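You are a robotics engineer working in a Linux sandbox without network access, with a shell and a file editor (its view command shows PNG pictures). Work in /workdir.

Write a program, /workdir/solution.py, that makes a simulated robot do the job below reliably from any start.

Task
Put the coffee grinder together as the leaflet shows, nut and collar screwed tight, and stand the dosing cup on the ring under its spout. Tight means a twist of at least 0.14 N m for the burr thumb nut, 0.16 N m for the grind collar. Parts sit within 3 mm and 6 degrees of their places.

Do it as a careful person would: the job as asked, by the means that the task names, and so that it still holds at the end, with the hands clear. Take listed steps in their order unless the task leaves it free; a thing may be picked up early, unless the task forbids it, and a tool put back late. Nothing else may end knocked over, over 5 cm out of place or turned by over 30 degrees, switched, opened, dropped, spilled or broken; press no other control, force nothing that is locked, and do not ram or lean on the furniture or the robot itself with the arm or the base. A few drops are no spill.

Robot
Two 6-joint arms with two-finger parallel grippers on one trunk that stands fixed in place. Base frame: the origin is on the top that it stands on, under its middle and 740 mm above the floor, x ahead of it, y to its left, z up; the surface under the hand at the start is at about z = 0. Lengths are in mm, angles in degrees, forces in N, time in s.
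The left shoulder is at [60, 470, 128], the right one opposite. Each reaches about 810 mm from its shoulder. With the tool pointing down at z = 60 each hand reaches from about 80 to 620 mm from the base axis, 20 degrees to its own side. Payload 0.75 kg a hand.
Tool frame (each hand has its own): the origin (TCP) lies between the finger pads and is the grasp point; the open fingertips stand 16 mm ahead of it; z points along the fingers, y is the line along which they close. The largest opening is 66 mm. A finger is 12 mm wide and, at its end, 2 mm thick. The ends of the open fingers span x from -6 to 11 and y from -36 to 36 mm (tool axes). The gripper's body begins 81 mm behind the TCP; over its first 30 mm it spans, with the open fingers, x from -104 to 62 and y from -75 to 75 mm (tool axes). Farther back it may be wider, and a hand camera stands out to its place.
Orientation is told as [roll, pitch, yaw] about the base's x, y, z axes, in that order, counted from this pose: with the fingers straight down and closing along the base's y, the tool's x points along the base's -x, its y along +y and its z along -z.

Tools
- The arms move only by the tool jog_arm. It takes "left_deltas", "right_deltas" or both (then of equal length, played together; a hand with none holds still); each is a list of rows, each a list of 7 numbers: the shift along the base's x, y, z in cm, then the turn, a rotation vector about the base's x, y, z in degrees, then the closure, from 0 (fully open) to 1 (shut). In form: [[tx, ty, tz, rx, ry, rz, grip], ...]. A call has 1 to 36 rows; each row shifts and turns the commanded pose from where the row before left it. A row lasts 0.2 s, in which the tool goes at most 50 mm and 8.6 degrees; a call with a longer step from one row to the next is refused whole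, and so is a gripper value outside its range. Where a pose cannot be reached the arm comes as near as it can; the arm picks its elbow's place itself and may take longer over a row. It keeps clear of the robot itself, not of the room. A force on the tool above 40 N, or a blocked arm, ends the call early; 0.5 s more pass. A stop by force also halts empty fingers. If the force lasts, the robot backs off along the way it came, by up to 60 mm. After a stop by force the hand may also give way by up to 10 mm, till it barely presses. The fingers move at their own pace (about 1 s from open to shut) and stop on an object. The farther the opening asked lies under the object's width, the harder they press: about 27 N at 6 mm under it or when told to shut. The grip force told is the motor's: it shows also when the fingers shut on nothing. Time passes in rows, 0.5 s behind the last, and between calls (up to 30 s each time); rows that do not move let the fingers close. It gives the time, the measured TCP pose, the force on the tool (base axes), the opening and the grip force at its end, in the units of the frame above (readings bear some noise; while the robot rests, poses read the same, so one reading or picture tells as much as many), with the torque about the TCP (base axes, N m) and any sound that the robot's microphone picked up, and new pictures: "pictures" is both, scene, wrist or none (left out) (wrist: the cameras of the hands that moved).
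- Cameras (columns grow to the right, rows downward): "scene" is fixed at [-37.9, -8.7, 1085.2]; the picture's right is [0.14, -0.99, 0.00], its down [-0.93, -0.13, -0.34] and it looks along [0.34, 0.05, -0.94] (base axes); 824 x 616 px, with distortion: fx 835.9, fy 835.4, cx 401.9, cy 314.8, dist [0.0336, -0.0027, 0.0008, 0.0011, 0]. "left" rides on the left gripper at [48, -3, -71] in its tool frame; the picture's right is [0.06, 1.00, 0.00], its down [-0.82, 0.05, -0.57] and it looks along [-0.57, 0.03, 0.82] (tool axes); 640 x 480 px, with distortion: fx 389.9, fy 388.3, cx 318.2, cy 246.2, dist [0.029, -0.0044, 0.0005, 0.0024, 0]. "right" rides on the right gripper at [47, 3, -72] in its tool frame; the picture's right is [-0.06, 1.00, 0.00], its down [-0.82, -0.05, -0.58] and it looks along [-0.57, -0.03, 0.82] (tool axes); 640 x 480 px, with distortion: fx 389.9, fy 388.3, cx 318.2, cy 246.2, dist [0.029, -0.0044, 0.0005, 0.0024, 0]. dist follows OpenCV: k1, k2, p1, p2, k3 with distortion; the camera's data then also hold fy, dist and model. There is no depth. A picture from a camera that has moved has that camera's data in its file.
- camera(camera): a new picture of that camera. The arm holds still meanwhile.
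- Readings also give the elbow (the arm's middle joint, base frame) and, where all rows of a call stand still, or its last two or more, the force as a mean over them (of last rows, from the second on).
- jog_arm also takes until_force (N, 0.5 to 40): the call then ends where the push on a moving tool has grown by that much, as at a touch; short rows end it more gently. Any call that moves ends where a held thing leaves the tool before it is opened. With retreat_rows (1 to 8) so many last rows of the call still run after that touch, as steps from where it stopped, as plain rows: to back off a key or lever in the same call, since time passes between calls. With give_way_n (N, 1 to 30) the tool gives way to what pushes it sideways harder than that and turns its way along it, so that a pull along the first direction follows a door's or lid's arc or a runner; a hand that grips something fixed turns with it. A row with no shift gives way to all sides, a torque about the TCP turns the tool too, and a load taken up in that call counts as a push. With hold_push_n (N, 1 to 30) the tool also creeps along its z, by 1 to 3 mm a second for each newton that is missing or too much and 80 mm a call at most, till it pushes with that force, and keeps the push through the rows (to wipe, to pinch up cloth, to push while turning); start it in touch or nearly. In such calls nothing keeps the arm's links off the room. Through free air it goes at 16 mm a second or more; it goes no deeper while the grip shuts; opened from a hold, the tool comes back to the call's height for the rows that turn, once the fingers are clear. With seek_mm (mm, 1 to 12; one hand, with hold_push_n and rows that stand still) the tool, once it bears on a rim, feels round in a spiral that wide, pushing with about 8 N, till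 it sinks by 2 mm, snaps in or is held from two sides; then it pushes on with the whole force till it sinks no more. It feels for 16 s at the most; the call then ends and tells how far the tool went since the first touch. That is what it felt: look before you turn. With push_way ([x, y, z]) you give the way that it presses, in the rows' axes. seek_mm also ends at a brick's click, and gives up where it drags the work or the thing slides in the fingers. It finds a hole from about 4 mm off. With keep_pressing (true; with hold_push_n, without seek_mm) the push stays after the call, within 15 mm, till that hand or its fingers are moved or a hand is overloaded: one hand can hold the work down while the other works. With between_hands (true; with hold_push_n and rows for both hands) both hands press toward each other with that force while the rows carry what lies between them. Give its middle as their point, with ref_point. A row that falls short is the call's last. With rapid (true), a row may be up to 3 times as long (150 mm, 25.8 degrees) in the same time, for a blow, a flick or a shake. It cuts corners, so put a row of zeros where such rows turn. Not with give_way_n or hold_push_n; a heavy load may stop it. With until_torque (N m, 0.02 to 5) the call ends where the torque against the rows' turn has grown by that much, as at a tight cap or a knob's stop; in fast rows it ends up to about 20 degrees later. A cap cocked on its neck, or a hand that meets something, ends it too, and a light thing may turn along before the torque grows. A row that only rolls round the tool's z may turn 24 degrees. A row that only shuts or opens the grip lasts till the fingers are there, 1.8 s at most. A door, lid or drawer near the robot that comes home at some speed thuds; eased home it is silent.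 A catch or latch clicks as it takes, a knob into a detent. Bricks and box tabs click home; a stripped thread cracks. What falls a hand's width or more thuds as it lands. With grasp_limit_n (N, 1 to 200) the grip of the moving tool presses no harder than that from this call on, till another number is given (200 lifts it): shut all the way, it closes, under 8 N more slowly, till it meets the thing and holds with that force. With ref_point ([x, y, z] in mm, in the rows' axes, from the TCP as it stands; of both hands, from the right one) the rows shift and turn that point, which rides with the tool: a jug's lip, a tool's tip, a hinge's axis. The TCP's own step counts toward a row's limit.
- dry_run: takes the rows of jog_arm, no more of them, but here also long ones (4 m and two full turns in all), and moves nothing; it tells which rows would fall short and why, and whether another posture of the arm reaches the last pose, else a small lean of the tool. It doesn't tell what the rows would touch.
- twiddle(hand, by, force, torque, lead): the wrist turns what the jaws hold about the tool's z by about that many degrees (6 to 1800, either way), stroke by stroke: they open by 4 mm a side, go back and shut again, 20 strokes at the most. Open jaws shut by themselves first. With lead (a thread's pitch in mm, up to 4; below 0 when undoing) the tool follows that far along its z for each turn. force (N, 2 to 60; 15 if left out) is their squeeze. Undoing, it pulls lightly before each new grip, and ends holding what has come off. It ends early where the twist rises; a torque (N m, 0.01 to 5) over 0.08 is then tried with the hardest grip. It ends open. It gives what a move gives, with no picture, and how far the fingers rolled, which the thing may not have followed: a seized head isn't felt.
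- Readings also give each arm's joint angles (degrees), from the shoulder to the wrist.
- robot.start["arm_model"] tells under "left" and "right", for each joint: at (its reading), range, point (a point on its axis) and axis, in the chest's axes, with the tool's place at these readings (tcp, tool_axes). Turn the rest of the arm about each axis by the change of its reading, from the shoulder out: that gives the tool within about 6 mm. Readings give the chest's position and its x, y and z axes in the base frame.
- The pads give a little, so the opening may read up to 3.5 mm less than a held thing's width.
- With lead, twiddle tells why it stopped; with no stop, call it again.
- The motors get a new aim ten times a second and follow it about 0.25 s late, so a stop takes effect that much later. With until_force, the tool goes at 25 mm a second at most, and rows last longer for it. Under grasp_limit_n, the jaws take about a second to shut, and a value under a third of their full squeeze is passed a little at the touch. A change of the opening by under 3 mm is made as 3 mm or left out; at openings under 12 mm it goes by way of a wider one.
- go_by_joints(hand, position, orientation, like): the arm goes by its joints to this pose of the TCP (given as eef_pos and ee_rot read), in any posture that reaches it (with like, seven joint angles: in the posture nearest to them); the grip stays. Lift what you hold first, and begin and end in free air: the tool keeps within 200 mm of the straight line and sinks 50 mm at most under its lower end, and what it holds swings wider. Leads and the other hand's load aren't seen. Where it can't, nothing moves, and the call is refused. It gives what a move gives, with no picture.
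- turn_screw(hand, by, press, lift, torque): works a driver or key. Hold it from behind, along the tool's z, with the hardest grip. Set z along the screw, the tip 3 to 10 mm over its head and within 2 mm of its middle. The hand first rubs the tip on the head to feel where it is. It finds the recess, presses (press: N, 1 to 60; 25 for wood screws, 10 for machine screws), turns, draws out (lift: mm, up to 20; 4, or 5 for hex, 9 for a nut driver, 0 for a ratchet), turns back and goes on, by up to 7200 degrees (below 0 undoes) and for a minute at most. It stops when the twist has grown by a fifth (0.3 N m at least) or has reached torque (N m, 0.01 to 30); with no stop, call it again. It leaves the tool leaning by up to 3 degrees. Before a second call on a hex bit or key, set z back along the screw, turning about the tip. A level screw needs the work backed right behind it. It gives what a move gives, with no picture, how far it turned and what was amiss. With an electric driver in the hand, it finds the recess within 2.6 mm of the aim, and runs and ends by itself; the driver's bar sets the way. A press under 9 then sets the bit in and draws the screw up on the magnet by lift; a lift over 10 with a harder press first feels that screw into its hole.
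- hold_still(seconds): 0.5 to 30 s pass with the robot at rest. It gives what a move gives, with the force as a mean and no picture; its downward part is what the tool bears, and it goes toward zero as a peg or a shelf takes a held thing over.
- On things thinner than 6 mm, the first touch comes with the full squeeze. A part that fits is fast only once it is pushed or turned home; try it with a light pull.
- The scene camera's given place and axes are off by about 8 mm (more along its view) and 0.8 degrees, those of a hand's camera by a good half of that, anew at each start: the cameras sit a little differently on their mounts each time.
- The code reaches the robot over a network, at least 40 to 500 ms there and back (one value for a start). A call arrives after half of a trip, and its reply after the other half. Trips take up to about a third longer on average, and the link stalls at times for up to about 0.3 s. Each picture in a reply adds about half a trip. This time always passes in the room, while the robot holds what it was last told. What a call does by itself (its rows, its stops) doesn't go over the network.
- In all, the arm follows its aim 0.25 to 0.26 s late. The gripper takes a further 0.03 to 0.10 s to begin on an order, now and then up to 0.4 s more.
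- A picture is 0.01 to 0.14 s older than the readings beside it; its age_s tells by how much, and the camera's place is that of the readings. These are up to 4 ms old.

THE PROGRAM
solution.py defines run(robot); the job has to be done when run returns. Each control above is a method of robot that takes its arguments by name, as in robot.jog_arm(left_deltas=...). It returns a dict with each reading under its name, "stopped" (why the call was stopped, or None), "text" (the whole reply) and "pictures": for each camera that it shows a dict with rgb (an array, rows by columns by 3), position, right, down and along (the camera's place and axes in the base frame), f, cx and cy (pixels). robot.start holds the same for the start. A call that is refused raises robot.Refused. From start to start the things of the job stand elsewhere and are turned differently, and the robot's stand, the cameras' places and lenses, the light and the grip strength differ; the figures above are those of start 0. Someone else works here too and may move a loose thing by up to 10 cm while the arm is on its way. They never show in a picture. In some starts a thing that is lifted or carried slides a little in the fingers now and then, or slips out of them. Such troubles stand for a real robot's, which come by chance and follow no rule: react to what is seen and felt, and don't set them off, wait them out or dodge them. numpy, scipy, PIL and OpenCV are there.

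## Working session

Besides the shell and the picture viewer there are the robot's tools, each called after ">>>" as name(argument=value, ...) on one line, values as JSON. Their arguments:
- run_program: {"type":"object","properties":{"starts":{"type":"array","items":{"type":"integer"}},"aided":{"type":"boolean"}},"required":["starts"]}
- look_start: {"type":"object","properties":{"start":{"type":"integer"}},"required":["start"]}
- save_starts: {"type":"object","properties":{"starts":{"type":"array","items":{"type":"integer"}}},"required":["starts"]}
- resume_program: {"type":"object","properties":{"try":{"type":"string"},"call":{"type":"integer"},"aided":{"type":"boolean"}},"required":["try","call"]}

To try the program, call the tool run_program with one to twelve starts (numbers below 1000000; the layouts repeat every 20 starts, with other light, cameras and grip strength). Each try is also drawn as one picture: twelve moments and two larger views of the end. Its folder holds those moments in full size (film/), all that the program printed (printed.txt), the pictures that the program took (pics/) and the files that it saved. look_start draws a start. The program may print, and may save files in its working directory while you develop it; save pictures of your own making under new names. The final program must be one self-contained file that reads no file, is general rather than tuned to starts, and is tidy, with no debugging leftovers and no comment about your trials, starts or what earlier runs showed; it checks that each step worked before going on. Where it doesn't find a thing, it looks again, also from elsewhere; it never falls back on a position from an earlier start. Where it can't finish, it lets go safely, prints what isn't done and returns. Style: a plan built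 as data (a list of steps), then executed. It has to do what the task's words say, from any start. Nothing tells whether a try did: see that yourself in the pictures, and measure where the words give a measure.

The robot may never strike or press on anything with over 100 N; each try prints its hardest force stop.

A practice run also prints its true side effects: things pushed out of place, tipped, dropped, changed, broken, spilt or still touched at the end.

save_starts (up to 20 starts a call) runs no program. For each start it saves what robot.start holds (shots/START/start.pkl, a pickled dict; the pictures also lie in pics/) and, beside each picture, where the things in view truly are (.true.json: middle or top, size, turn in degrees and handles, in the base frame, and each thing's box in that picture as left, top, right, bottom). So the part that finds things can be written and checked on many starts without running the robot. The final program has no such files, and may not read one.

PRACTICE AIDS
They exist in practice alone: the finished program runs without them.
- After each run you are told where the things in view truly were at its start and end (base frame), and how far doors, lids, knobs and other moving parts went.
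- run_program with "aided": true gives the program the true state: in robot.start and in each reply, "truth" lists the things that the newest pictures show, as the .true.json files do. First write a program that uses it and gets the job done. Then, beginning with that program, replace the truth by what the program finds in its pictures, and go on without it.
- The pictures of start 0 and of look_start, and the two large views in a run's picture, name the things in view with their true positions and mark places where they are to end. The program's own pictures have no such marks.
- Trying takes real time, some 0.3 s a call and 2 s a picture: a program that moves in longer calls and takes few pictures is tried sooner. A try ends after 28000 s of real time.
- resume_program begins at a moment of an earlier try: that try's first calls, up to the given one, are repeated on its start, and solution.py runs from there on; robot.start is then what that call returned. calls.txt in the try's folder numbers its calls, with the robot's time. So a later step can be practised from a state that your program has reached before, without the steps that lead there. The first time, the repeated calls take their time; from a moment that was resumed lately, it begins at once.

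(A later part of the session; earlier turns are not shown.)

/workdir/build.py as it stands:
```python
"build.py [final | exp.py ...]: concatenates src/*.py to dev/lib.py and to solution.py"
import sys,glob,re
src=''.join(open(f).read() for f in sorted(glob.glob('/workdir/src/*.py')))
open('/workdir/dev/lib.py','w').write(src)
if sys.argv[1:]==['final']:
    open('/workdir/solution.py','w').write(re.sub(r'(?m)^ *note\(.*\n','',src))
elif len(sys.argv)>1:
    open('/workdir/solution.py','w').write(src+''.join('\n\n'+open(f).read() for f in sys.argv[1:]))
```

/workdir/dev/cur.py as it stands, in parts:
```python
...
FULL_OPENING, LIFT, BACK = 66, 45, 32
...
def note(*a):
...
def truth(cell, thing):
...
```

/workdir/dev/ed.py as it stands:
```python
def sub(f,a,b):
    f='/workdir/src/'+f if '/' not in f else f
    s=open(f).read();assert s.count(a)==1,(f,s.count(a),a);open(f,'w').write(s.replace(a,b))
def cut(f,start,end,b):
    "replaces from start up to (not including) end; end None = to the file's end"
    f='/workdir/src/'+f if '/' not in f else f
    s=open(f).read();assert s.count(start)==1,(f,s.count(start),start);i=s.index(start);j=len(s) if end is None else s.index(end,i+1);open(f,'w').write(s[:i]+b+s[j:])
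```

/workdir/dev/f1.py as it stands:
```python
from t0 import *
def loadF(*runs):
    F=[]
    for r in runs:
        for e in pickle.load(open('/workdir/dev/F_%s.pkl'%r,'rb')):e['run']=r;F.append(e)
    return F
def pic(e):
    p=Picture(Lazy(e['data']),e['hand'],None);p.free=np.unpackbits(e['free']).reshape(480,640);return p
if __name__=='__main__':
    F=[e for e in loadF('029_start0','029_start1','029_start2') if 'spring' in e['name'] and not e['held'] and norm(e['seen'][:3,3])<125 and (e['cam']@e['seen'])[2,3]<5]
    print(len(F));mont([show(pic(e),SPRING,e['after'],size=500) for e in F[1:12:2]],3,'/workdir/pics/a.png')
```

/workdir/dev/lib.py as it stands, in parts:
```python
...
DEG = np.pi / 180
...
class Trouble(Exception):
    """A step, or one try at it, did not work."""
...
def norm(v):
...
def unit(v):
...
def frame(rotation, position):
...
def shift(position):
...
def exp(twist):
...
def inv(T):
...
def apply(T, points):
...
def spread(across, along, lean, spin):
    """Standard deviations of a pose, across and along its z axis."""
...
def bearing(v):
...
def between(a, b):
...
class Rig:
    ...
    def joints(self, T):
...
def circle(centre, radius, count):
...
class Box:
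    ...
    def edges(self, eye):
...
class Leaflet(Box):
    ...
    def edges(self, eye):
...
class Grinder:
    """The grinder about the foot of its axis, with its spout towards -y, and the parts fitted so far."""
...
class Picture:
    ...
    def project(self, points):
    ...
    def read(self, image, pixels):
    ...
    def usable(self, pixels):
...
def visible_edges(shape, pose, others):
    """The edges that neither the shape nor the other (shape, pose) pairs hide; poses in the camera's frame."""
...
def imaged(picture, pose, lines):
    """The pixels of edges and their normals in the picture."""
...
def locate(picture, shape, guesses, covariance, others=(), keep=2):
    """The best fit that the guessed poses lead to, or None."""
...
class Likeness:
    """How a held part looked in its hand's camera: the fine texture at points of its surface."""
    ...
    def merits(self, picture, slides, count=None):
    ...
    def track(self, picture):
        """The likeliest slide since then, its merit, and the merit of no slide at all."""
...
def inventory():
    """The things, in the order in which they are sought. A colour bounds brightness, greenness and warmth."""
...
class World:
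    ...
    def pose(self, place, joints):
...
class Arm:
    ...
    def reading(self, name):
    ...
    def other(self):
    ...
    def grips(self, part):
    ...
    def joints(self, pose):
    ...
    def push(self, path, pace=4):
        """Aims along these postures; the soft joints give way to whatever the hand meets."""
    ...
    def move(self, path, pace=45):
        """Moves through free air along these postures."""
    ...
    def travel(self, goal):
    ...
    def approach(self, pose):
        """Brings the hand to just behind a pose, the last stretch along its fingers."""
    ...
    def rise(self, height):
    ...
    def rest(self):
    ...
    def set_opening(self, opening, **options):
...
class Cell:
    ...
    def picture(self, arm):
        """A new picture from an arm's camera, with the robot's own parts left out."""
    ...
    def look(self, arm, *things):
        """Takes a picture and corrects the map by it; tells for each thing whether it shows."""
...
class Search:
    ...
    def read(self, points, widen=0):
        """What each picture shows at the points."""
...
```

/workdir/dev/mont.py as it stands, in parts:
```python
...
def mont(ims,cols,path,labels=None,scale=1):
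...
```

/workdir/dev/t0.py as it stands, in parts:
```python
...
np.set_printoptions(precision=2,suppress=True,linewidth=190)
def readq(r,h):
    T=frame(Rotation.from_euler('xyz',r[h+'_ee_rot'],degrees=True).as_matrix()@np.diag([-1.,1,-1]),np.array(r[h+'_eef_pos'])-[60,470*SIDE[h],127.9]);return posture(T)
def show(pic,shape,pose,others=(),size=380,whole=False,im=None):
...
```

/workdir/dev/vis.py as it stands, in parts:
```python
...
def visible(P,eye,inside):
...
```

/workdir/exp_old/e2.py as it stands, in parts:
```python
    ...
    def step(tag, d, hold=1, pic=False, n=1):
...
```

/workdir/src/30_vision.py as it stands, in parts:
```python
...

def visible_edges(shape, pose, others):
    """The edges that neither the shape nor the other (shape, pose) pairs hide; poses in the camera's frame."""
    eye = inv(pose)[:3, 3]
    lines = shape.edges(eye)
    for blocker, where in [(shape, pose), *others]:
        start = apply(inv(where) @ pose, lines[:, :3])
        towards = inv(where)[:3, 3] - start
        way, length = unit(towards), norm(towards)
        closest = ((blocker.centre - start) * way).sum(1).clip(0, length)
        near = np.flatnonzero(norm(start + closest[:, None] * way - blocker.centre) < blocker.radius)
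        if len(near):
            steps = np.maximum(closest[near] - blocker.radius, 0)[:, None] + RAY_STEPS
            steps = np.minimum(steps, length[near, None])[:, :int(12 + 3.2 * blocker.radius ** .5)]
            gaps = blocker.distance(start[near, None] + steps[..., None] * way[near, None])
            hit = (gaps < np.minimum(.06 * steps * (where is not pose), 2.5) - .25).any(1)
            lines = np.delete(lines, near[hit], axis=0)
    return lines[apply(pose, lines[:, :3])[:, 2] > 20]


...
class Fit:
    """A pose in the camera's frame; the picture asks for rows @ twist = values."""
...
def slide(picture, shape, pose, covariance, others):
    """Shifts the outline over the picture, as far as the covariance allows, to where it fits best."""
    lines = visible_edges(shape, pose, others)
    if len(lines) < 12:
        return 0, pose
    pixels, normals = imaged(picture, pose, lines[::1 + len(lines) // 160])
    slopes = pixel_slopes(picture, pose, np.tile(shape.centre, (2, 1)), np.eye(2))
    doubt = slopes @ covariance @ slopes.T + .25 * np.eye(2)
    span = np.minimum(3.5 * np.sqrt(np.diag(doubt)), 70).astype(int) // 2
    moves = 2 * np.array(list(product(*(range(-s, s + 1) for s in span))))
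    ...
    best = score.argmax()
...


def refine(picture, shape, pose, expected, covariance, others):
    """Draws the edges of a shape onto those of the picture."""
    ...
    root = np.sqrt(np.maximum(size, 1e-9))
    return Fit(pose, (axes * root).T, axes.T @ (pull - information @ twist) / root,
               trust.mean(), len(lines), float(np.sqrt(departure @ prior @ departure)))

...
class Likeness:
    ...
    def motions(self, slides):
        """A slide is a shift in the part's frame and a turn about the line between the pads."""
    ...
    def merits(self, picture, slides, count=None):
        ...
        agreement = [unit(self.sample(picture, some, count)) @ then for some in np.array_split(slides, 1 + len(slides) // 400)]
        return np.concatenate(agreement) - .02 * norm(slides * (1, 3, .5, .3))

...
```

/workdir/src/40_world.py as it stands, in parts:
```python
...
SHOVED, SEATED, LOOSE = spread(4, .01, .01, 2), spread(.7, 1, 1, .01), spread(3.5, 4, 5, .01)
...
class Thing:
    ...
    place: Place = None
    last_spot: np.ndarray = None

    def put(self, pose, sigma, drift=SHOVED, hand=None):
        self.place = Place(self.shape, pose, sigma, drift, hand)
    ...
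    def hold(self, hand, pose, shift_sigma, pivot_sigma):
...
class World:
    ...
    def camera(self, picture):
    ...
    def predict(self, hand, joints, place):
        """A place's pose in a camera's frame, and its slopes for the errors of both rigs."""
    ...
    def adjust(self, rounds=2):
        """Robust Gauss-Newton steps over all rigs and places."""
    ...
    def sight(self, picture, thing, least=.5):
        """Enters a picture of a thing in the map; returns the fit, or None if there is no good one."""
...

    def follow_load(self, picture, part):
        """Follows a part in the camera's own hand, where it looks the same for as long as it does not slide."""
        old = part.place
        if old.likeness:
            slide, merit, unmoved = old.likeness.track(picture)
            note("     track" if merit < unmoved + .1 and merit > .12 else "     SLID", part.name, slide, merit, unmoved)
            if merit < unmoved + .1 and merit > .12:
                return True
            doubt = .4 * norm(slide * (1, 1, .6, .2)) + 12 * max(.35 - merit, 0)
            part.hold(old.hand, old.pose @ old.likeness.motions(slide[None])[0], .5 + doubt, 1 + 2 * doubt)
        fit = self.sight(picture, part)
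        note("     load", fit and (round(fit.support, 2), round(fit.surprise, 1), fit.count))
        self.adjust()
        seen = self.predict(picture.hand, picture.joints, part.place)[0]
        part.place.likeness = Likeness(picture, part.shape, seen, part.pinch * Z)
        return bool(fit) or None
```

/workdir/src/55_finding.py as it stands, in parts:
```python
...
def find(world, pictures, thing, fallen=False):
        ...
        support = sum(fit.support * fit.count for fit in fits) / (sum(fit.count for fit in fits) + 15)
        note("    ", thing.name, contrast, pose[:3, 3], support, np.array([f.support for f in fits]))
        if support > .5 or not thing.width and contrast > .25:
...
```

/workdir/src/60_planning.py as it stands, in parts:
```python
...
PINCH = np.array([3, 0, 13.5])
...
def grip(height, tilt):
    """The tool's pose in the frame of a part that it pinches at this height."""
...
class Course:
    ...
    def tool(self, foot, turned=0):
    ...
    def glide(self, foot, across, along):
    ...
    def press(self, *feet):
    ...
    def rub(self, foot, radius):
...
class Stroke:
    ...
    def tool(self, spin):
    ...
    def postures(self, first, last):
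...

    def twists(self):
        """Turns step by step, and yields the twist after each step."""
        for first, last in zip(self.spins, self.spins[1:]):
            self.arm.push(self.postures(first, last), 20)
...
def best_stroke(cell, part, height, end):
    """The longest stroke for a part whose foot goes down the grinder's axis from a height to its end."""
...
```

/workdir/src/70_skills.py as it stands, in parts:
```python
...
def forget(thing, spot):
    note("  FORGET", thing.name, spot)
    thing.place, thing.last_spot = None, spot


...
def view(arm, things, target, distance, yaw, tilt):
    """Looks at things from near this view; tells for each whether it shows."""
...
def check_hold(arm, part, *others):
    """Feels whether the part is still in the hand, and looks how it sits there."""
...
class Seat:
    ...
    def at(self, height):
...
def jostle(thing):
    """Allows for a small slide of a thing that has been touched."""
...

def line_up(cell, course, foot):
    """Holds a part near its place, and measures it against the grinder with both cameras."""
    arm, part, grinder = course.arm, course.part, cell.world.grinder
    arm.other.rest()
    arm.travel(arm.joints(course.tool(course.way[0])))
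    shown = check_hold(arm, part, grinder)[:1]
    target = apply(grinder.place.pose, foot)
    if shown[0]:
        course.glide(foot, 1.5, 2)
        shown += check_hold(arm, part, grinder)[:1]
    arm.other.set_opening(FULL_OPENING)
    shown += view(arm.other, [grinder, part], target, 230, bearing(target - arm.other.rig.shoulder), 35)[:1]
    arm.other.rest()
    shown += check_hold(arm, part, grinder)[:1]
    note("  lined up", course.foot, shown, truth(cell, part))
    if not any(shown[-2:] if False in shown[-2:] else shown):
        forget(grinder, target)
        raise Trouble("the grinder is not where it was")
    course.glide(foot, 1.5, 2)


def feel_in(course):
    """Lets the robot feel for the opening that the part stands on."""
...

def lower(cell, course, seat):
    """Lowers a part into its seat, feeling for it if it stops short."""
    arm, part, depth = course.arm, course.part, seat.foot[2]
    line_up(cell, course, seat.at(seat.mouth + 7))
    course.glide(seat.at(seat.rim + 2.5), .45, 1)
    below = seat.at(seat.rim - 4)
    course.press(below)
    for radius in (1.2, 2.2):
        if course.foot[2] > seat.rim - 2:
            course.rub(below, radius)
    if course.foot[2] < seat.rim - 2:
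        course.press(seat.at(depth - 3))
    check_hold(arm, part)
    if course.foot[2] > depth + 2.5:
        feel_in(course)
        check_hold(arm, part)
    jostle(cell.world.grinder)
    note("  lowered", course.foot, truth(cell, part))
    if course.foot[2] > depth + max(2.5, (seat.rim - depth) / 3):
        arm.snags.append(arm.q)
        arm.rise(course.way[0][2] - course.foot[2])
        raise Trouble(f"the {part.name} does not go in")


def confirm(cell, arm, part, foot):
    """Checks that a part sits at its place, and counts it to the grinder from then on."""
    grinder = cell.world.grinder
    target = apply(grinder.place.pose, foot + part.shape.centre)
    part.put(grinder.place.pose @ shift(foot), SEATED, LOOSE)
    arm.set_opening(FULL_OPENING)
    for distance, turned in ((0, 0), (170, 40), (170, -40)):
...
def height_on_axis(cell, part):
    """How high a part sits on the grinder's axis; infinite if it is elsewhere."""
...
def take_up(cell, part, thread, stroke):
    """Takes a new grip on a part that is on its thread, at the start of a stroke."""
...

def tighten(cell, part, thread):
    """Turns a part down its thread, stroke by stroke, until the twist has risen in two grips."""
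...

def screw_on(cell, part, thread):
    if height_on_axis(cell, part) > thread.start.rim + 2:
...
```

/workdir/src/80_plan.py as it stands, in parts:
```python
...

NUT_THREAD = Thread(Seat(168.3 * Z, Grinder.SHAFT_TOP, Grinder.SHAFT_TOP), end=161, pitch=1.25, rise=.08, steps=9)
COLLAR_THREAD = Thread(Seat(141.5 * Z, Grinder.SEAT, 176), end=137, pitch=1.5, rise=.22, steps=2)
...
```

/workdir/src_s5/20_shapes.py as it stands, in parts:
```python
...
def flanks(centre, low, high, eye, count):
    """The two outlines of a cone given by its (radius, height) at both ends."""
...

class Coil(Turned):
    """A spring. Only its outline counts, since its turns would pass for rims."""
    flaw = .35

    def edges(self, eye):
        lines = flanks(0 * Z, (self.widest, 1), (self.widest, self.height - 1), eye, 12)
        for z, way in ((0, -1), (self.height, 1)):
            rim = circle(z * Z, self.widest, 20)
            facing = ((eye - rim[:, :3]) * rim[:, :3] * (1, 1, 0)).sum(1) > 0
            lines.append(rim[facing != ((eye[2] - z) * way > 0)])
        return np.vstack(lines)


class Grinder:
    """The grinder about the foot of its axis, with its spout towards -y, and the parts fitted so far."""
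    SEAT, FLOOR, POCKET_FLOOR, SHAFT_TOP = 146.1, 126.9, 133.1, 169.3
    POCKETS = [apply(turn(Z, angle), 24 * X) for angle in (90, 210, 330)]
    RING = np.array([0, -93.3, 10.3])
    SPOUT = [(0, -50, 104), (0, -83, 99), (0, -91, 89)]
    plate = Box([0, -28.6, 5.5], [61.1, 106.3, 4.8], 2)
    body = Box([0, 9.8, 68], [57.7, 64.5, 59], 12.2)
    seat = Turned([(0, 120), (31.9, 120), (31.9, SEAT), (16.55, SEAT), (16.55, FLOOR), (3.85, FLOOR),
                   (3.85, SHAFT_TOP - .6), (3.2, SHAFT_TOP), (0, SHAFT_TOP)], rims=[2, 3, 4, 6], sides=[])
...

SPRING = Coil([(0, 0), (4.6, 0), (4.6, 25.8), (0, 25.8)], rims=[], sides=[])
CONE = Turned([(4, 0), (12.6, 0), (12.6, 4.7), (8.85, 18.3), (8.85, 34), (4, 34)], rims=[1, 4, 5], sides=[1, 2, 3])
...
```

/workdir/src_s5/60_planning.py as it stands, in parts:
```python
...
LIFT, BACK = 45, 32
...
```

```bash
cd /workdir/dev; python3 - <<'E'
from ed import *
sub('20_shapes.py','''        lines = flanks(0 * Z, (self.widest, 1), (self.widest, self.height - 1), eye, 12)
        for z, way in ((0, -1), (self.height, 1)):''','''        low, high = 1.5, self.height - .9
        lines = flanks(0 * Z, (self.widest, low), (self.widest, high), eye, 12)
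        for z, way in ((low, -1), (high, 1)):''')
sub('20_shapes.py','Coil([(0, 0), (4.6, 0), (4.6, 25.8), (0, 25.8)]','Coil([(0, 0), (4.55, 0), (4.55, 25.8), (0, 25.8)]')
E
cd ..; python3 build.py; cd dev; cat > f8.py <<'E'
from f1 import *
TH={t.name:t for t in inventory()}
for run in sys.argv[1:]:
    F=loadF(run);ref=None
    for e in F:
        if 'spring' not in e['name']:continue
        if e['held']!=e['hand'] :
            if not e['held'] and ref and e['name']==ref[0]['name']:ref=None
            continue
        p=pic(e);th=TH[e['name']]
        if ref is None or ref[0]['name']!=e['name']:
            ref=e,Likeness(p,th.shape,e['after'],th.pinch*Z);continue
        L=ref[1];S=L.SLIDES;raw=L.merits(p,S,500)+.02*norm(S*(1,3,.5,.3));z=L.merits(p,np.zeros((1,4)))[0]
        b,m,z=L.track(p)
        if m>z+.04:
            T=[t for t in e['truth'] or [] if 'spring' in t['name'] and 'block' not in t['name']];c=apply(e['cam']@ref[0]['after'],SPRING.centre);t=min(T,key=lambda t:norm(c-t['centre']))
            print(run[4:],e['n'],e['name'],'zero %.2f best %.2f'%(z,m),b,'true dz %.1f tilt %d'%(t['centre'][2]-c[2],t['tilt']),'| by x:',np.array([raw[abs(S[:,0]-x)<.1].max() for x in np.arange(-4.2,4.3,1.6)]))
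E
OMP_NUM_THREADS=1 python3 f8.py 031_start{1,2,3,4} 029_start{0,1,2,3}
```

```text
start2 116 spring 2 zero 0.56 best 0.63 [-0.2   0.05 -0.1  -0.8 ] true dz 0.9 tilt 1 | by x: [0.45 0.54 0.55 0.54 0.55 0.45]
start2 120 spring 2 zero 0.57 best 0.63 [ 0.1   0.05 -0.4  -0.4 ] true dz 0.9 tilt 2 | by x: [0.45 0.52 0.54 0.53 0.56 0.46]
start2 130 spring 2 zero 0.14 best 0.25 [-0.7  -0.15  0.2   2.  ] true dz 0.5 tilt 1 | by x: [0.28 0.27 0.29 0.27 0.31 0.33]
start2 172 spring 3 zero 0.37 best 0.42 [-0.1 -0.1 -0.1 -1.2] true dz 0.1 tilt 1 | by x: [0.37 0.37 0.36 0.37 0.33 0.29]
start3 97 spring 1 zero 0.31 best 0.36 [-0.   0.   0.2  0.4] true dz 0.6 tilt 1 | by x: [0.3  0.32 0.34 0.33 0.29 0.28]
start3 119 spring 2 zero 0.51 best 0.66 [-0.7   0.05  0.5   3.4 ] true dz 0.9 tilt 1 | by x: [0.45 0.56 0.62 0.57 0.61 0.55]
start3 121 spring 2 zero 0.35 best 0.58 [ 1.5  -0.05 -1.1  -1.8 ] true dz 0.6 tilt 2 | by x: [0.42 0.51 0.56 0.59 0.59 0.56]
start3 124 spring 2 zero 0.64 best 0.68 [ 0.6 -0.1 -0.5  0.4] true dz 1.4 tilt 2 | by x: [0.47 0.53 0.62 0.62 0.56 0.56]
start3 137 spring 2 zero 0.34 best 0.45 [0.3  0.05 0.   0.4 ] true dz 0.8 tilt 11 | by x: [0.35 0.36 0.4  0.39 0.46 0.47]
start3 139 spring 2 zero -0.17 best 0.30 [ 0.7   0.05 -0.2   8.  ] true dz 1.8 tilt 5 | by x: [0.35 0.34 0.31 0.35 0.37 0.36]
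start3 169 spring 2 zero -0.26 best 0.29 [-4.2 -0.1  4.3  6.6] true dz 3.7 tilt 8 | by x: [0.47 0.41 0.35 0.37 0.37 0.38]
start3 172 spring 2 zero -0.29 best 0.32 [ 0.9 -0.2  0.5 -1.6] true dz 3.9 tilt 1 | by x: [0.44 0.42 0.37 0.37 0.36 0.34]
start3 175 spring 2 zero -0.20 best 0.41 [-0.1 -0.3  1.   2. ] true dz 3.7 tilt 2 | by x: [0.47 0.46 0.49 0.42 0.41 0.37]
start3 179 spring 2 zero -0.24 best 0.39 [-0.4 -0.3  1.3  2. ] true dz 3.8 tilt 1 | by x: [0.44 0.47 0.49 0.42 0.38 0.38]
start3 184 spring 2 zero -0.16 best 0.42 [-0.9  -0.45 -7.7   6.2 ] true dz 5.6 tilt 12 | by x: [0.41 0.42 0.49 0.43 0.42 0.47]
start3 186 spring 2 zero 0.08 best 0.57 [-0.1  -0.15  2.8  -0.8 ] true dz 5.5 tilt 3 | by x: [0.54 0.61 0.58 0.58 0.59 0.48]
start4 115 spring 2 zero 0.32 best 0.45 [ 2.6  0.  -2.6 -3. ] true dz 0.8 tilt 1 | by x: [0.46 0.46 0.34 0.35 0.41 0.47]
start4 127 spring 2 zero 0.39 best 0.46 [ 4.3   0.15 -4.7   0.  ] true dz 0.3 tilt 3 | by x: [0.45 0.45 0.4  0.34 0.46 0.51]
start2 83 spring 1 zero 0.55 best 0.59 [-0.2  0.   0.2  0.8] true dz -0.5 tilt 1 | by x: [0.45 0.46 0.55 0.5  0.52 0.41]
start2 117 spring 2 zero 0.51 best 0.58 [-0.   -0.05 -0.3   0.  ] true dz 0.6 tilt 11 | by x: [0.44 0.5  0.58 0.55 0.53 0.51]
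start2 130 spring 2 zero 0.07 best 0.19 [ 0.2 -0.2  0.7 -2. ] true dz 5.6 tilt 15 | by x: [0.26 0.22 0.19 0.19 0.2  0.2 ]
start2 175 spring 2 zero 0.58 best 0.62 [ 0.    0.15  0.1  -1.2 ] true dz 0.3 tilt 0 | by x: [0.45 0.49 0.59 0.6  0.52 0.43]
start2 178 spring 2 zero 0.42 best 0.52 [-0.2   0.05 -0.   -1.2 ] true dz 0.3 tilt 1 | by x: [0.33 0.5  0.5  0.52 0.49 0.5 ]
start3 81 spring 1 zero -0.26 best 0.71 [-0.2  0.  -0.9  0.6] true dz -0.5 tilt 9 | by x: [0.48 0.57 0.71 0.62 0.56 0.4 ]
start3 84 spring 1 zero -0.16 best 0.52 [-1.6  -0.05  0.3   4.2 ] true dz -1.1 tilt 18 | by x: [0.46 0.5  0.49 0.47 0.39 0.27]
start3 100 spring 1 zero 0.05 best 0.29 [ 0.7 -0.2  1.3  7.8] true dz 2.2 tilt 3 | by x: [0.25 0.28 0.3  0.32 0.28 0.22]
```

```bash
cd /workdir/dev; cat > f9.py <<'E'
from f1 import *
TH={t.name:t for t in inventory()}
rng=np.random.default_rng(0);out={0:[],1:[]}
for run in sys.argv[1:]:
    F=loadF(run);ref=None
    for e in F:
        if 'spring' not in e['name'] or not e['held'] or (run,e['name']) in [('031_start3','spring 2'),('031_start4','spring 2')]:continue
        p=pic(e);own=e['held']==e['hand'];pose=e['after']
        cov=2*np.diag(np.array([1.5,.25,2.5,.6*DEG,3*DEG,1e-4])**2)+np.diag(spread(.25,.3,.5,.01)**2)*(1 if own else 3)
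        others=[(TH[n].shape,b) for _,n,b in e['others']]
        for k in range(3):
            d=rng.normal(size=6)*[1.2,0,2,0,2.5*DEG,0];g=pose@shift(20*Z)@exp(d)@shift(-20*Z)
            f=locate(p,SPRING,[g],cov,others)
            if f: out[own].append(np.r_[log(inv(pose)@f.pose)[[0,2,4]]/[1,1,DEG],f.support,log(inv(pose)@g)[[0,2]],f.count])
            elif k==0: print('none',run,e['n'],own)
for own in (1,0):
    A=np.array(out[own]);print('own' if own else 'other',len(A),'x z pivot support x0 z0 count');print(np.percentile(A,[5,25,50,75,95],axis=0))
E
OMP_NUM_THREADS=1 python3 f9.py 031_start{1,2,3,4}
```

```text
none 031_start1 86 False
none 031_start1 93 True
none 031_start1 128 True
none 031_start1 162 True
none 031_start2 92 True
none 031_start2 130 True
none 031_start2 162 False
none 031_start2 172 True
none 031_start3 97 True
none 031_start3 217 False
none 031_start3 229 True
none 031_start4 94 True
none 031_start4 163 True
own 149 x z pivot support x0 z0 count
[[-6.45 -4.96 -6.46  0.63 -2.25 -2.83 13.4 ]
 [-3.07 -2.38 -1.85  0.69 -0.98 -1.4  15.  ]
 [ 0.43 -0.67  0.77  0.75 -0.1  -0.15 16.  ]
 [ 2.49  2.66  2.7   0.79  1.03  1.58 18.  ]
 [ 4.33  7.85  7.42  0.84  2.34  3.51 26.  ]]
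other 23 x z pivot support x0 z0 count
[[-4.92 -5.99 -5.66  0.59 -1.26 -2.92 17.1 ]
 [-1.02 -1.35 -1.86  0.7  -0.44 -0.95 20.  ]
 [-0.34 -0.03 -0.06  0.79  0.33 -0.14 20.  ]
 [ 0.3   0.53  1.25  0.82  0.8   0.96 23.  ]
 [ 1.54  2.53  2.94  0.85  1.36  2.37 26.  ]]
```

```bash
cd /workdir/dev; cat > f6.py <<'E'
from f1 import *
ims=[]
for run in ['031_start1','031_start2','031_start3','031_start4']:
    F=loadF(run)
    for e in F:
        if 'spring' in e['name'] and e['held'] and e['held']!=e['hand']:
            p=pic(e);c=p.project(apply(e['after'],SPRING.centre));w=110;size=300;k=size/w;M=np.array([[-k,0,size/2+k*c[0]],[0,-k,size/2+k*c[1]]])
            im=cv2.warpAffine((255*(p.rgb[...,::-1]/255.)**.7).astype(np.uint8),M,(size,size),flags=cv2.INTER_CUBIC)
            uv=imaged(p,e['after'],SPRING.edges(inv(e['after'])[:3,3]))[0]
            for u,ok in zip(uv@M[:,:2].T+M[:,2],p.usable(uv)):cv2.circle(im,tuple(np.rint(u*8).astype(int).tolist()),5,(255,0,255) if ok else (0,200,255),-1,cv2.LINE_AA,3)
            ims.append(im)
mont(ims,5,'/workdir/pics/a.png')
E
OMP_NUM_THREADS=1 python3 f6.py
```

```text
(no output)
```

View /workdir/pics/a.png

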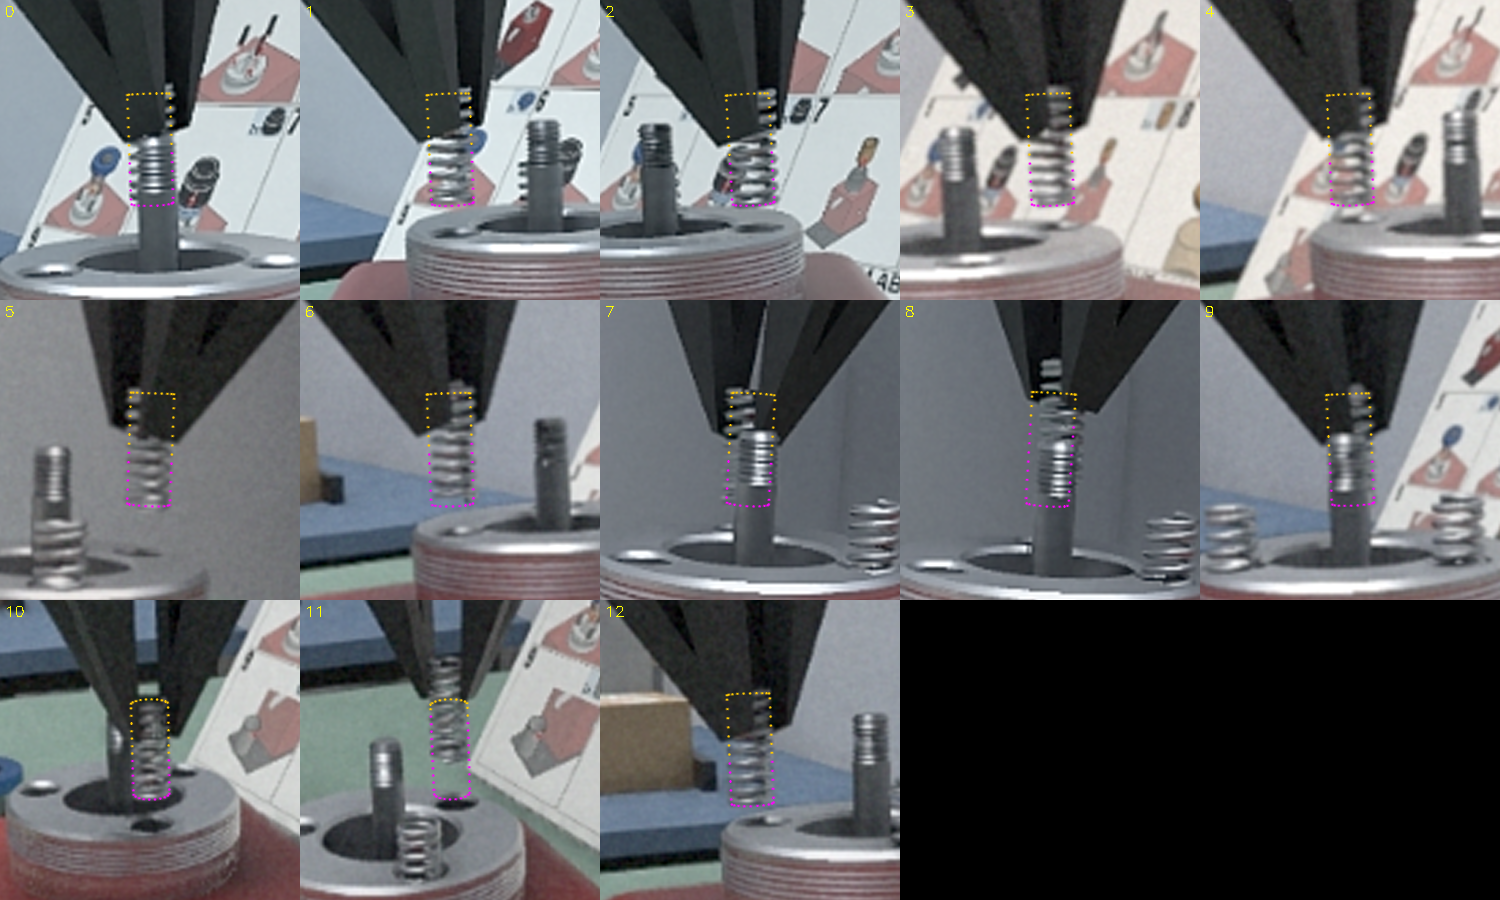

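```bash
cd /workdir/dev; cat > f10.py <<'E'
from f1 import *
out={0:[],1:[]}
def stripes(p,pose,lo=14.5,hi=24):
    eye=inv(pose)[:3,3];u=unit(eye*(1,1,0));v=np.cross(Z,u)
    zs=np.arange(lo,hi,.3);P=np.array([[np.cos(a)*4.3*u+np.sin(a)*4.3*v+z*Z for z in zs] for a in np.linspace(-.8,.8,7)])
    uv=p.project(apply(pose,P));ok=p.usable(uv)
    if ok.mean()<.8:return np.nan
    t=cv2.remap(p.texture,np.float32(uv),None,cv2.INTER_LINEAR)
    return np.median(abs(t[ok]))
for run in sys.argv[1:]:
    F=loadF(run);done=0;parts=[];seenG=None
    for e in F:
        if e['name']=='cone burr':break
        if e['name']!='grinder' or norm(apply(e['after'],140*Z))>200:continue
        T=[t for t in e['truth'] or [] if t['name']=='burr spring'];G=e['cam']@e['after'];p=pic(e)
        for k,pk in enumerate(Grinder.POCKETS):
            foot=pk+Grinder.POCKET_FLOOR*Z;c=apply(G,foot+13*Z);d=min([norm((c-t['centre'])*(1,1,3)) for t in T]+[999])
            if 12<d<200 and any(norm((c-t['centre'])[:2])<12 for t in T):continue
            pose=e['after']@shift(foot);cov=2*np.diag(SEATED**2)
            f=locate(p,SPRING,[pose],cov,[(Grinder(),e['after'])])
            if f and f.count>=25:out[int(d<12)].append((f.support,f.surprise,stripes(p,pose),stripes(p,f.pose)))
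for k in (0,1):
    A=np.array(out[k]);print('filled' if k else 'empty',len(A));print(np.nanpercentile(A,[0,5,25,50,75,95,100],axis=0).T*[[1],[1],[100],[100]])
E
OMP_NUM_THREADS=1 python3 f10.py 031_start{1,2,3,4} 029_start{0,1,2}
```

```text
empty 2
[[0.67 0.67 0.67 0.68 0.68 0.68 0.69]
 [4.39 4.43 4.61 4.84 5.06 5.25 5.29]
 [1.4  1.43 1.55 1.71 1.86 1.98 2.02]
 [4.4  4.43 4.53 4.66 4.79 4.89 4.92]]
filled 3
[[0.66 0.66 0.67 0.68 0.71 0.74 0.75]
 [1.26 1.39 1.91 2.55 2.99 3.33 3.42]
 [4.5  4.61 5.04 5.58 6.37 7.01 7.17]
 [3.69 3.95 4.97 6.25 6.66 6.99 7.07]]
```

```bash
cd /workdir/dev; sed -i 's/if f and f.count>=25:out\[int(d<12)\].append((f.support,f.surprise,stripes(p,pose),stripes(p,f.pose)))/out[int(d<12)].append((f.support if f else np.nan,f.count if f else 0,stripes(p,pose),norm(pose[:3,3])\/100,e["n"]\/100))/; s/>200:continue/>300:continue/' f10.py; cat >> f10.py <<'E'
for k in (0,1):
    A=np.array(out[k]);A=A[np.isfinite(A[:,2])];o=np.argsort(A[:,2])[::1 if k else -1][:8];print(len(A),A[o][:,2:].T*100)
E
OMP_NUM_THREADS=1 python3 f10.py 031_start{1,2,3,4} 029_start{0,1,2}
```

```text
empty 232Traceback (most recent call last):
  File "/workdir/dev/f10.py", line 23, in <module>
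    A=np.array(out[k]);print('filled' if k else 'empty',len(A));print(np.nanpercentile(A,[0,5,25,50,75,95,100],axis=0).T*[[1],[1],[100],[100]])
                                                                      ~~~~~~~~~~~~~~~~~~~~~~~~~~~~~~~~~~~~~~~~~~~~~~~~~~^~~~~~~~~~~~~~~~~~~~~~
ValueError: operands could not be broadcast together with shapes (5,7) (4,1) 
```

```bash
cd /workdir/dev; sed -i 's/\[\[1\],\[1\],\[100\],\[100\]\]/[[1],[1],[100],[100],[100]]/' f10.py; OMP_NUM_THREADS=1 python3 f10.py 031_start{1,2,3,4} 029_start{0,1,2}
```

```text
empty 232
[[  0.15   0.25   0.37   0.45   0.55   0.65   0.72]
 [  0.     0.     0.    15.    18.    24.    27.  ]
 [  1.35   1.99   4.18  12.6   23.48  27.48  30.93]
 [107.63 124.35 161.59 236.9  262.93 285.13 314.96]
 [ 52.    52.    59.    81.    99.   155.35 191.  ]]
filled 136
[[  0.35   0.6    0.7    0.73   0.77   0.81   0.86]
 [  0.     0.     0.    15.    20.    24.    26.  ]
 [  4.5    5.55   7.26   9.88  12.14  14.66  18.09]
 [108.58 113.49 136.68 147.51 175.28 298.07 302.42]
 [ 96.   114.   134.5  156.5  182.   219.   234.  ]]
197 [[ 30.93  30.1   28.47  27.82  27.76  27.75  27.65  27.61]
 [272.9  283.01 287.2  281.24 274.92 281.62 230.6  280.11]
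 [ 54.    54.    92.    54.    52.    61.    84.    52.  ]]
95 [[  4.5    4.64   5.14   5.3    5.48   5.58   5.71   6.06]
 [129.86 140.89 133.81 142.36 169.81 137.42 169.99 173.51]
 [168.   132.   182.   144.   115.    97.   150.   115.  ]]
```

```bash
cd /workdir/dev; python3 - <<'E'
s=open('f10.py').read()
s=s.replace("    return np.median(abs(t[ok]))","    t=np.tanh(5*t)*ok;A=np.linspace(-.8,.8,7)[:,None];return abs((t*np.exp(1j*(2*np.pi*zs/PITCH-HAND_*A))).mean())").replace("lo=14.5,hi=24","lo=13.5,hi=23").replace("out={0:[],1:[]}","out={0:[],1:[]};keepers=[]")
s=s[:s.index("            f=locate")]+"            if np.isfinite(stripes(p,pose)) and norm(pose[:3,3])<200 and len(visible_edges(SPRING,pose,[(Grinder(),e['after'])]))>14:out[int(d<12)].append([stripes(p,pose) for PITCH,HAND_ in [0]*0]+[(globals().update(PITCH=a,HAND_=b),stripes(p,pose))[1] for b in (1,-1) for a in (2.8,3.0,3.2,3.4)])\n"
s=s.replace("out={0","PITCH=3;HAND_=1;out={0")+"for k in (0,1):print(len(out[k]));print(np.percentile(out[k],[0,5,50,95,100],axis=0))\n"
open('f11.py','w').write(s)
E
OMP_NUM_THREADS=1 python3 f11.py 031_start{1,2,3,4} 029_start{0,1,2}
```

```text
47
[[0.   0.   0.01 0.   0.   0.   0.   0.  ]
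 [0.01 0.01 0.01 0.01 0.   0.   0.01 0.01]
 [0.02 0.02 0.02 0.02 0.02 0.02 0.02 0.03]
 [0.05 0.06 0.08 0.09 0.04 0.06 0.08 0.08]
 [0.08 0.07 0.09 0.1  0.09 0.09 0.08 0.08]]
68
[[0.02 0.03 0.03 0.03 0.02 0.01 0.01 0.01]
 [0.06 0.06 0.06 0.05 0.03 0.03 0.02 0.02]
 [0.22 0.24 0.23 0.2  0.13 0.15 0.14 0.12]
 [0.34 0.38 0.37 0.31 0.26 0.3  0.29 0.27]
 [0.38 0.41 0.37 0.34 0.29 0.33 0.32 0.28]]
```

```bash
cd /workdir; cp -r src src_s6; cd dev; python3 - <<'E'
from ed import *
# coil turns
cut('20_shapes.py','class Coil(Turned):','class Grinder:','''class Coil(Turned):
    """A spring. Only its outline gives edges, since its turns would pass for rims."""
    PITCH, flaw = 3.05, .35

    def edges(self, eye):
        low, high = 1.5, self.height - .9
        lines = flanks(0 * Z, (self.widest, low), (self.widest, high), eye, 12)
        for z, way in ((low, -1), (high, 1)):
            rim = circle(z * Z, self.widest, 20)
            facing = ((eye - rim[:, :3]) * rim[:, :3] * (1, 1, 0)).sum(1) > 0
            lines.append(rim[facing != ((eye[2] - z) * way > 0)])
        return np.vstack(lines)

    def front(self, eye):
        """Points on the side that faces the eye, each with the phase of the winding there."""
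        angles, heights = np.meshgrid(bearing(eye) * DEG + np.linspace(-.8, .8, 5), np.arange(3, self.height - 2, .5))
        points = np.stack([self.widest * np.cos(angles), self.widest * np.sin(angles), heights,
                           2 * np.pi * heights / self.PITCH - angles], -1)
        return points.reshape(-1, 4)


''')
sub('30_vision.py','''def visible_edges(shape, pose, others):
    """The edges that neither the shape nor the other (shape, pose) pairs hide; poses in the camera's frame."""
    eye = inv(pose)[:3, 3]
    lines = shape.edges(eye)
    for''','''def visible(features, shape, pose, others):
    """The features that neither their shape nor the other (shape, pose) pairs hide from the camera."""
    lines = features(inv(pose)[:3, 3])
    for''')
sub('30_vision.py','''    lines = visible_edges(shape, pose, others)
    if len(lines) < 12:
        return 0, pose''','''    lines = visible(shape.edges, shape, pose, others)
    if len(lines) < 12:
        return 0, pose''')
sub('30_vision.py',"            lines = visible_edges(shape, pose, others)","            lines = visible(shape.edges, shape, pose, others)")
sub('30_vision.py','''def refine(picture''','''def winding(picture, coil, pose, others):
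    """From 0.5 to 1: how plainly a coil's turns show. Also 1 where the picture cannot resolve them."""
    points = visible(coil.front, coil, pose, others)
    pixels = picture.project(apply(pose, points[:, :3]))
    usable = picture.usable(pixels)
    pitch = norm(np.subtract(*picture.project(apply(pose, [coil.centre, coil.centre + coil.PITCH * Z]))))
    if pitch < 4.5 or usable.sum() < 40:
        return 1
    waves = np.tanh(5 * picture.read(picture.texture, pixels)) * np.exp(1j * points[:, 3])
    return min(.5 + 5 * abs(waves[usable].mean()), 1)


def refine(picture''')
sub('30_vision.py','''    return Fit(pose, (axes * root).T, axes.T @ (pull - information @ twist) / root,
               trust.mean(), len(lines)''','''    support = trust.mean() * (winding(picture, shape, pose, others) if isinstance(shape, Coil) else 1)
    return Fit(pose, (axes * root).T, axes.T @ (pull - information @ twist) / root,
               support, len(lines)''')
cut('40_world.py','    def follow_load',None,'''    def follow_load(self, picture, part):
        """Follows a part in the camera's own hand, where it looks the same for as long as it does not slide."""
        old, steady = part.place, False
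        if old.likeness:
            slide, merit, unmoved = old.likeness.track(picture)
            steady = .12 < merit < unmoved + .1
            note("     track" if steady else "     SLID", part.name, slide, merit, unmoved)
            if not steady:
                doubt = .4 * norm(slide * (1, 1, .6, .2)) + 12 * max(.35 - merit, 0)
                motion = old.likeness.motions(slide[None] * (merit > .5))[0]
                part.hold(old.hand, old.pose @ motion, .5 + doubt, 1 + 2 * doubt)
        if not steady and not isinstance(part.shape, Coil) and self.sight(picture, part):
            self.adjust()
        seen = self.predict(picture.hand, picture.joints, part.place)[0]
        part.place.likeness = Likeness(picture, part.shape, seen, part.pinch * Z)
        return steady
''')
sub('30_vision.py','norm(slides * (1, 3, .5, .3))','norm(slides * (2, 3, .5, .3))')
E
cd ..; python3 build.py; cd dev; sed -i 's/^def readq/def visible_edges(shape,pose,others=()): return visible(shape.edges,shape,pose,others)\ndef readq/' t0.py
cat > f12.py <<'E'
from f1 import *
TH={t.name:t for t in inventory()}
out={};
for run in sys.argv[1:]:
    F=loadF(run)
    for e in F:
        if e['name']=='cone burr':break
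        p=pic(e)
        if e['name']=='grinder' and norm(apply(e['after'],140*Z))<200:
            T=[t for t in e['truth'] or [] if t['name']=='burr spring'];G=e['cam']@e['after']
            for k,pk in enumerate(Grinder.POCKETS):
                foot=pk+Grinder.POCKET_FLOOR*Z;c=apply(G,foot+13*Z);d=min([norm((c-t['centre'])*(1,1,3)) for t in T]+[999])
                if 12<d<200 and any(norm((c-t['centre'])[:2])<12 for t in T):continue
                f=locate(p,SPRING,[e['after']@shift(foot)],2*np.diag(SEATED**2),[(Grinder(),e['after'])])
                if f:out.setdefault('filled' if d<12 else 'empty',[]).append(f.support)
        elif 'spring' in e['name'] and e['held']!=e['hand'] and ((e['cam']@e['seen'])[2,3]<5 or e['held']):
            f=locate(p,SPRING,[e['seen']],e['cov'],[(TH[n].shape,b) for _,n,b in e['others']])
            if f:out.setdefault('held' if e['held'] else 'table',[]).append(f.support)
for k,v in out.items():print(k,len(v),np.percentile(v,[0,5,25,50,75,95,100]))
E
OMP_NUM_THREADS=1 python3 f12.py 031_start{1,2,3,4} 029_start{0,1,2}
```

```text
table 92 [0.41 0.53 0.69 0.73 0.75 0.79 0.83]
empty 43 [0.17 0.21 0.27 0.34 0.44 0.59 0.72]
filled 71 [0.31 0.6  0.68 0.73 0.77 0.8  0.86]
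held 20 [0.58 0.61 0.7  0.83 0.86 0.87 0.87]
```

```bash
cd /workdir/dev; cat > f13.py <<'E'
from f1 import *
R=[]
for run in sys.argv[1:]:
    F=loadF(run)
    for e in F:
        if 'spring' in e['name'] and not e['held'] and (e['cam']@e['seen'])[2,3]<5:
            p=pic(e);pose=e['after'];P=visible(SPRING.front,SPRING,pose,[]);uv=p.project(apply(pose,P[:,:3]));ok=p.usable(uv)
            pitch=norm(np.subtract(*p.project(apply(pose,[SPRING.centre,SPRING.centre+3.05*Z]))));a=2*np.pi*P[:,2]/3.05-P[:,3]
            t=np.tanh(5*p.read(p.texture,uv))
            R.append([pitch,ok.sum()]+[abs((t*np.exp(1j*(2*np.pi*P[:,2]/q-a)))[ok].mean()) for q in (2.8,2.9,3.0,3.1,3.2,3.3,3.4,3.5)])
R=np.array(R);print(np.percentile(R,[0,5,25,50,95],axis=0));print(R[np.argsort(R[:,2:].max(1))[:6]])
E
OMP_NUM_THREADS=1 python3 f13.py 031_start{1,2,3,4} 029_start{0,1,2}
```

```text
[[  3.36 210.     0.02   0.02   0.05   0.06   0.05   0.02   0.01   0.01]
 [  4.15 210.     0.05   0.07   0.09   0.09   0.09   0.06   0.04   0.01]
 [  4.93 210.     0.09   0.14   0.16   0.16   0.14   0.11   0.07   0.03]
 [  5.85 210.     0.12   0.18   0.21   0.21   0.18   0.13   0.09   0.04]
 [  8.9  210.     0.19   0.27   0.3    0.29   0.25   0.2    0.14   0.1 ]]
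[[  4.15 210.     0.05   0.06   0.06   0.06   0.06   0.06   0.05   0.04]
 [  8.22 210.     0.07   0.04   0.05   0.06   0.06   0.05   0.04   0.03]
 [  8.15 210.     0.04   0.06   0.08   0.08   0.07   0.05   0.04   0.04]
 [  4.05 210.     0.06   0.08   0.09   0.09   0.08   0.06   0.04   0.01]
 [  8.98 210.     0.06   0.07   0.09   0.1    0.1    0.08   0.06   0.04]
 [  4.91 210.     0.07   0.1    0.11   0.1    0.09   0.07   0.05   0.03]]
```

```bash
cd /workdir/dev; python3 - <<'E'
from ed import *
sub('30_vision.py','.5 + 5 * abs(waves','.5 + 6 * abs(waves')
cut('70_skills.py','def line_up','def feel_in','''def line_up(cell, course, foot):
    """Holds a part over its place, measures it against the grinder with both cameras, and brings it near."""
    arm, part, grinder = course.arm, course.part, cell.world.grinder
    arm.other.rest()
    arm.travel(arm.joints(course.tool(course.way[0])))
    shown = check_hold(arm, part, grinder)[:1]
    target = apply(grinder.place.pose, (course.way[0] + foot) / 2)
    heading = bearing(target - arm.other.rig.shoulder)
    to_closing_line = (bearing(arm.tool[:3, 1]) - heading + 90) % 180 - 90
    arm.other.set_opening(FULL_OPENING)
    shown += view(arm.other, [grinder, part], target, 220, heading + to_closing_line / 2, 35)[:1]
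    arm.other.rest()
    if not any(shown):
        forget(grinder, target)
        raise Trouble("the grinder is not where it was")
    course.glide(foot, 1.5, 2)
    check_hold(arm, part, grinder)
    note("  lined up", course.foot, shown, truth(cell, part))


''')
cut('70_skills.py','def lower','def confirm','''def lower(cell, course, seat):
    """Works a part down into its seat. Where it stalls it is rubbed about, and at last the robot feels for the way."""
    arm, part, depth, stalls = course.arm, course.part, seat.foot[2], 0
    deep_enough = depth + np.clip((seat.rim - depth) / 3, 2.5, 5)
    line_up(cell, course, seat.at(seat.mouth + 7))
    course.glide(seat.at(seat.rim + 2.5), .45, 1)
    while (height := course.foot[2]) > (deep_enough if stalls else depth + 1) and stalls < 5:
        target = max(height - 7, depth - 3)
        if stalls:
            course.rub(seat.at(target - stalls), .7 * stalls)
        else:
            course.press(seat.at(target))
        if course.foot[2] > max((height + target) / 2, depth + 1):
            stalls += 1
            check_hold(arm, part)
    if course.foot[2] > deep_enough:
        feel_in(course)
    check_hold(arm, part)
    jostle(cell.world.grinder)
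    note("  lowered", course.foot, stalls, truth(cell, part))
    if course.foot[2] > deep_enough:
        arm.snags.append(arm.q)
        arm.rise(course.way[0][2] - course.foot[2])
        raise Trouble(f"the {part.name} does not go in")


''')
sub('70_skills.py','''    part.put(grinder.place.pose @ shift(foot), SEATED, LOOSE)
    arm.set_opening(FULL_OPENING)''','''    part.put(grinder.place.pose @ shift(foot), SEATED, None if isinstance(part.shape, Coil) else LOOSE)
    arm.set_opening(FULL_OPENING)''')
cut('70_skills.py','def tighten','def screw_on','''def bites(stroke, thread, usual, rises, split):
    """Turns step by step, and stops where the twist has risen over its usual values."""
    for twist, easy in zip(stroke.twists(split), np.repeat(usual, split)):
        rises.append(twist - easy)
        if sum(rises[-thread.steps:]) > thread.rise * thread.steps:
            note("  BITE", np.array(rises[-thread.steps:]))
            rises.clear()
            return True
    note("  rises", np.array(rises[-len(usual) * split:]))
    return False


def tighten(cell, part, thread):
    """Turns a part down its thread, stroke by stroke, until the twist has risen in two grips."""
    stroke = best_stroke(cell, part, height_on_axis(cell, part), thread.end)
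    arm, first, last = stroke.arm, *stroke.spins[[0, -1]]
    note("STROKE", arm.hand, between(stroke.grip[:3, 2], -Z), first - last)
    arm.other.rest()
    arm.set_opening(part.width + 10)
    arm.approach(stroke.tool(first))
    cell.look(arm, cell.world.grinder, part)
    arm.glide(stroke.tool(first))
    easy, rises, tight, sink = [list(stroke.twists())], [], 0, thread.pitch * (first - last) / 360
    for _ in range(int(2 * (stroke.height - thread.end) / sink) + 8):
        arm.move(stroke.postures(stroke.spin, first))
        take_up(cell, part, thread, stroke)
        left, usual = stroke.height - thread.end, np.median(easy, axis=0)
        if left > sink + 1.5 and len(easy) > 2:
            arm.push(stroke.postures(first, last), 20)
        elif bites(stroke, thread, usual, rises, 2 if tight else 1):
            tight += left < sink + 1
        elif left > sink and not tight:
            easy.append(usual + rises[-len(usual):])
        note("  stroke", stroke.height, apply(inv(cell.world.grinder.place.pose) @ arm.tool, PINCH), arm.opening, arm.reading("gripper_force"), truth(cell, part))
        arm.set_opening(part.width + 10)
        if tight >= 2 and left < 1:
            jostle(cell.world.grinder)
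            arm.glide(arm.tool @ shift(-BACK * Z))
            confirm(cell, arm, part, thread.end * Z)
            return
        stroke.height = max(stroke.height - sink, thread.end)
    raise Trouble(f"the {part.name} does not come tight")


''')
sub('60_planning.py','''    def twists(self):
        """Turns step by step, and yields the twist after each step."""
        for first, last in zip(self.spins, self.spins[1:]):''','''    def twists(self, split=1):
        """Turns step by step, and yields the twist after each step."""
        spins = np.linspace(*self.spins[[0, -1]], 1 + split * (len(self.spins) - 1))
        for first, last in zip(spins, spins[1:]):''')
sub('80_plan.py','rise=.08','rise=.075')
# remembered misses
sub('40_world.py','''    last_spot: np.ndarray = None
''','''    last_spot: np.ndarray = None
    misses: tuple = ()
''')
sub('70_skills.py','''    thing.place, thing.last_spot = None, spot
''','''    thing.place, thing.last_spot, thing.misses = None, spot, (*thing.misses, spot)
''')
sub('55_finding.py','''        note("    ", thing.name''','''        support -= .12 * sum(norm(apply(pose, thing.shape.centre) - spot) < 12 for spot in thing.misses)
        note("    ", thing.name''')
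E
cd ..; ./mk.sh all; cat solution.py
```

```text
import sys
sys.path.insert(0, "/workdir/dev")
from cur import run
```

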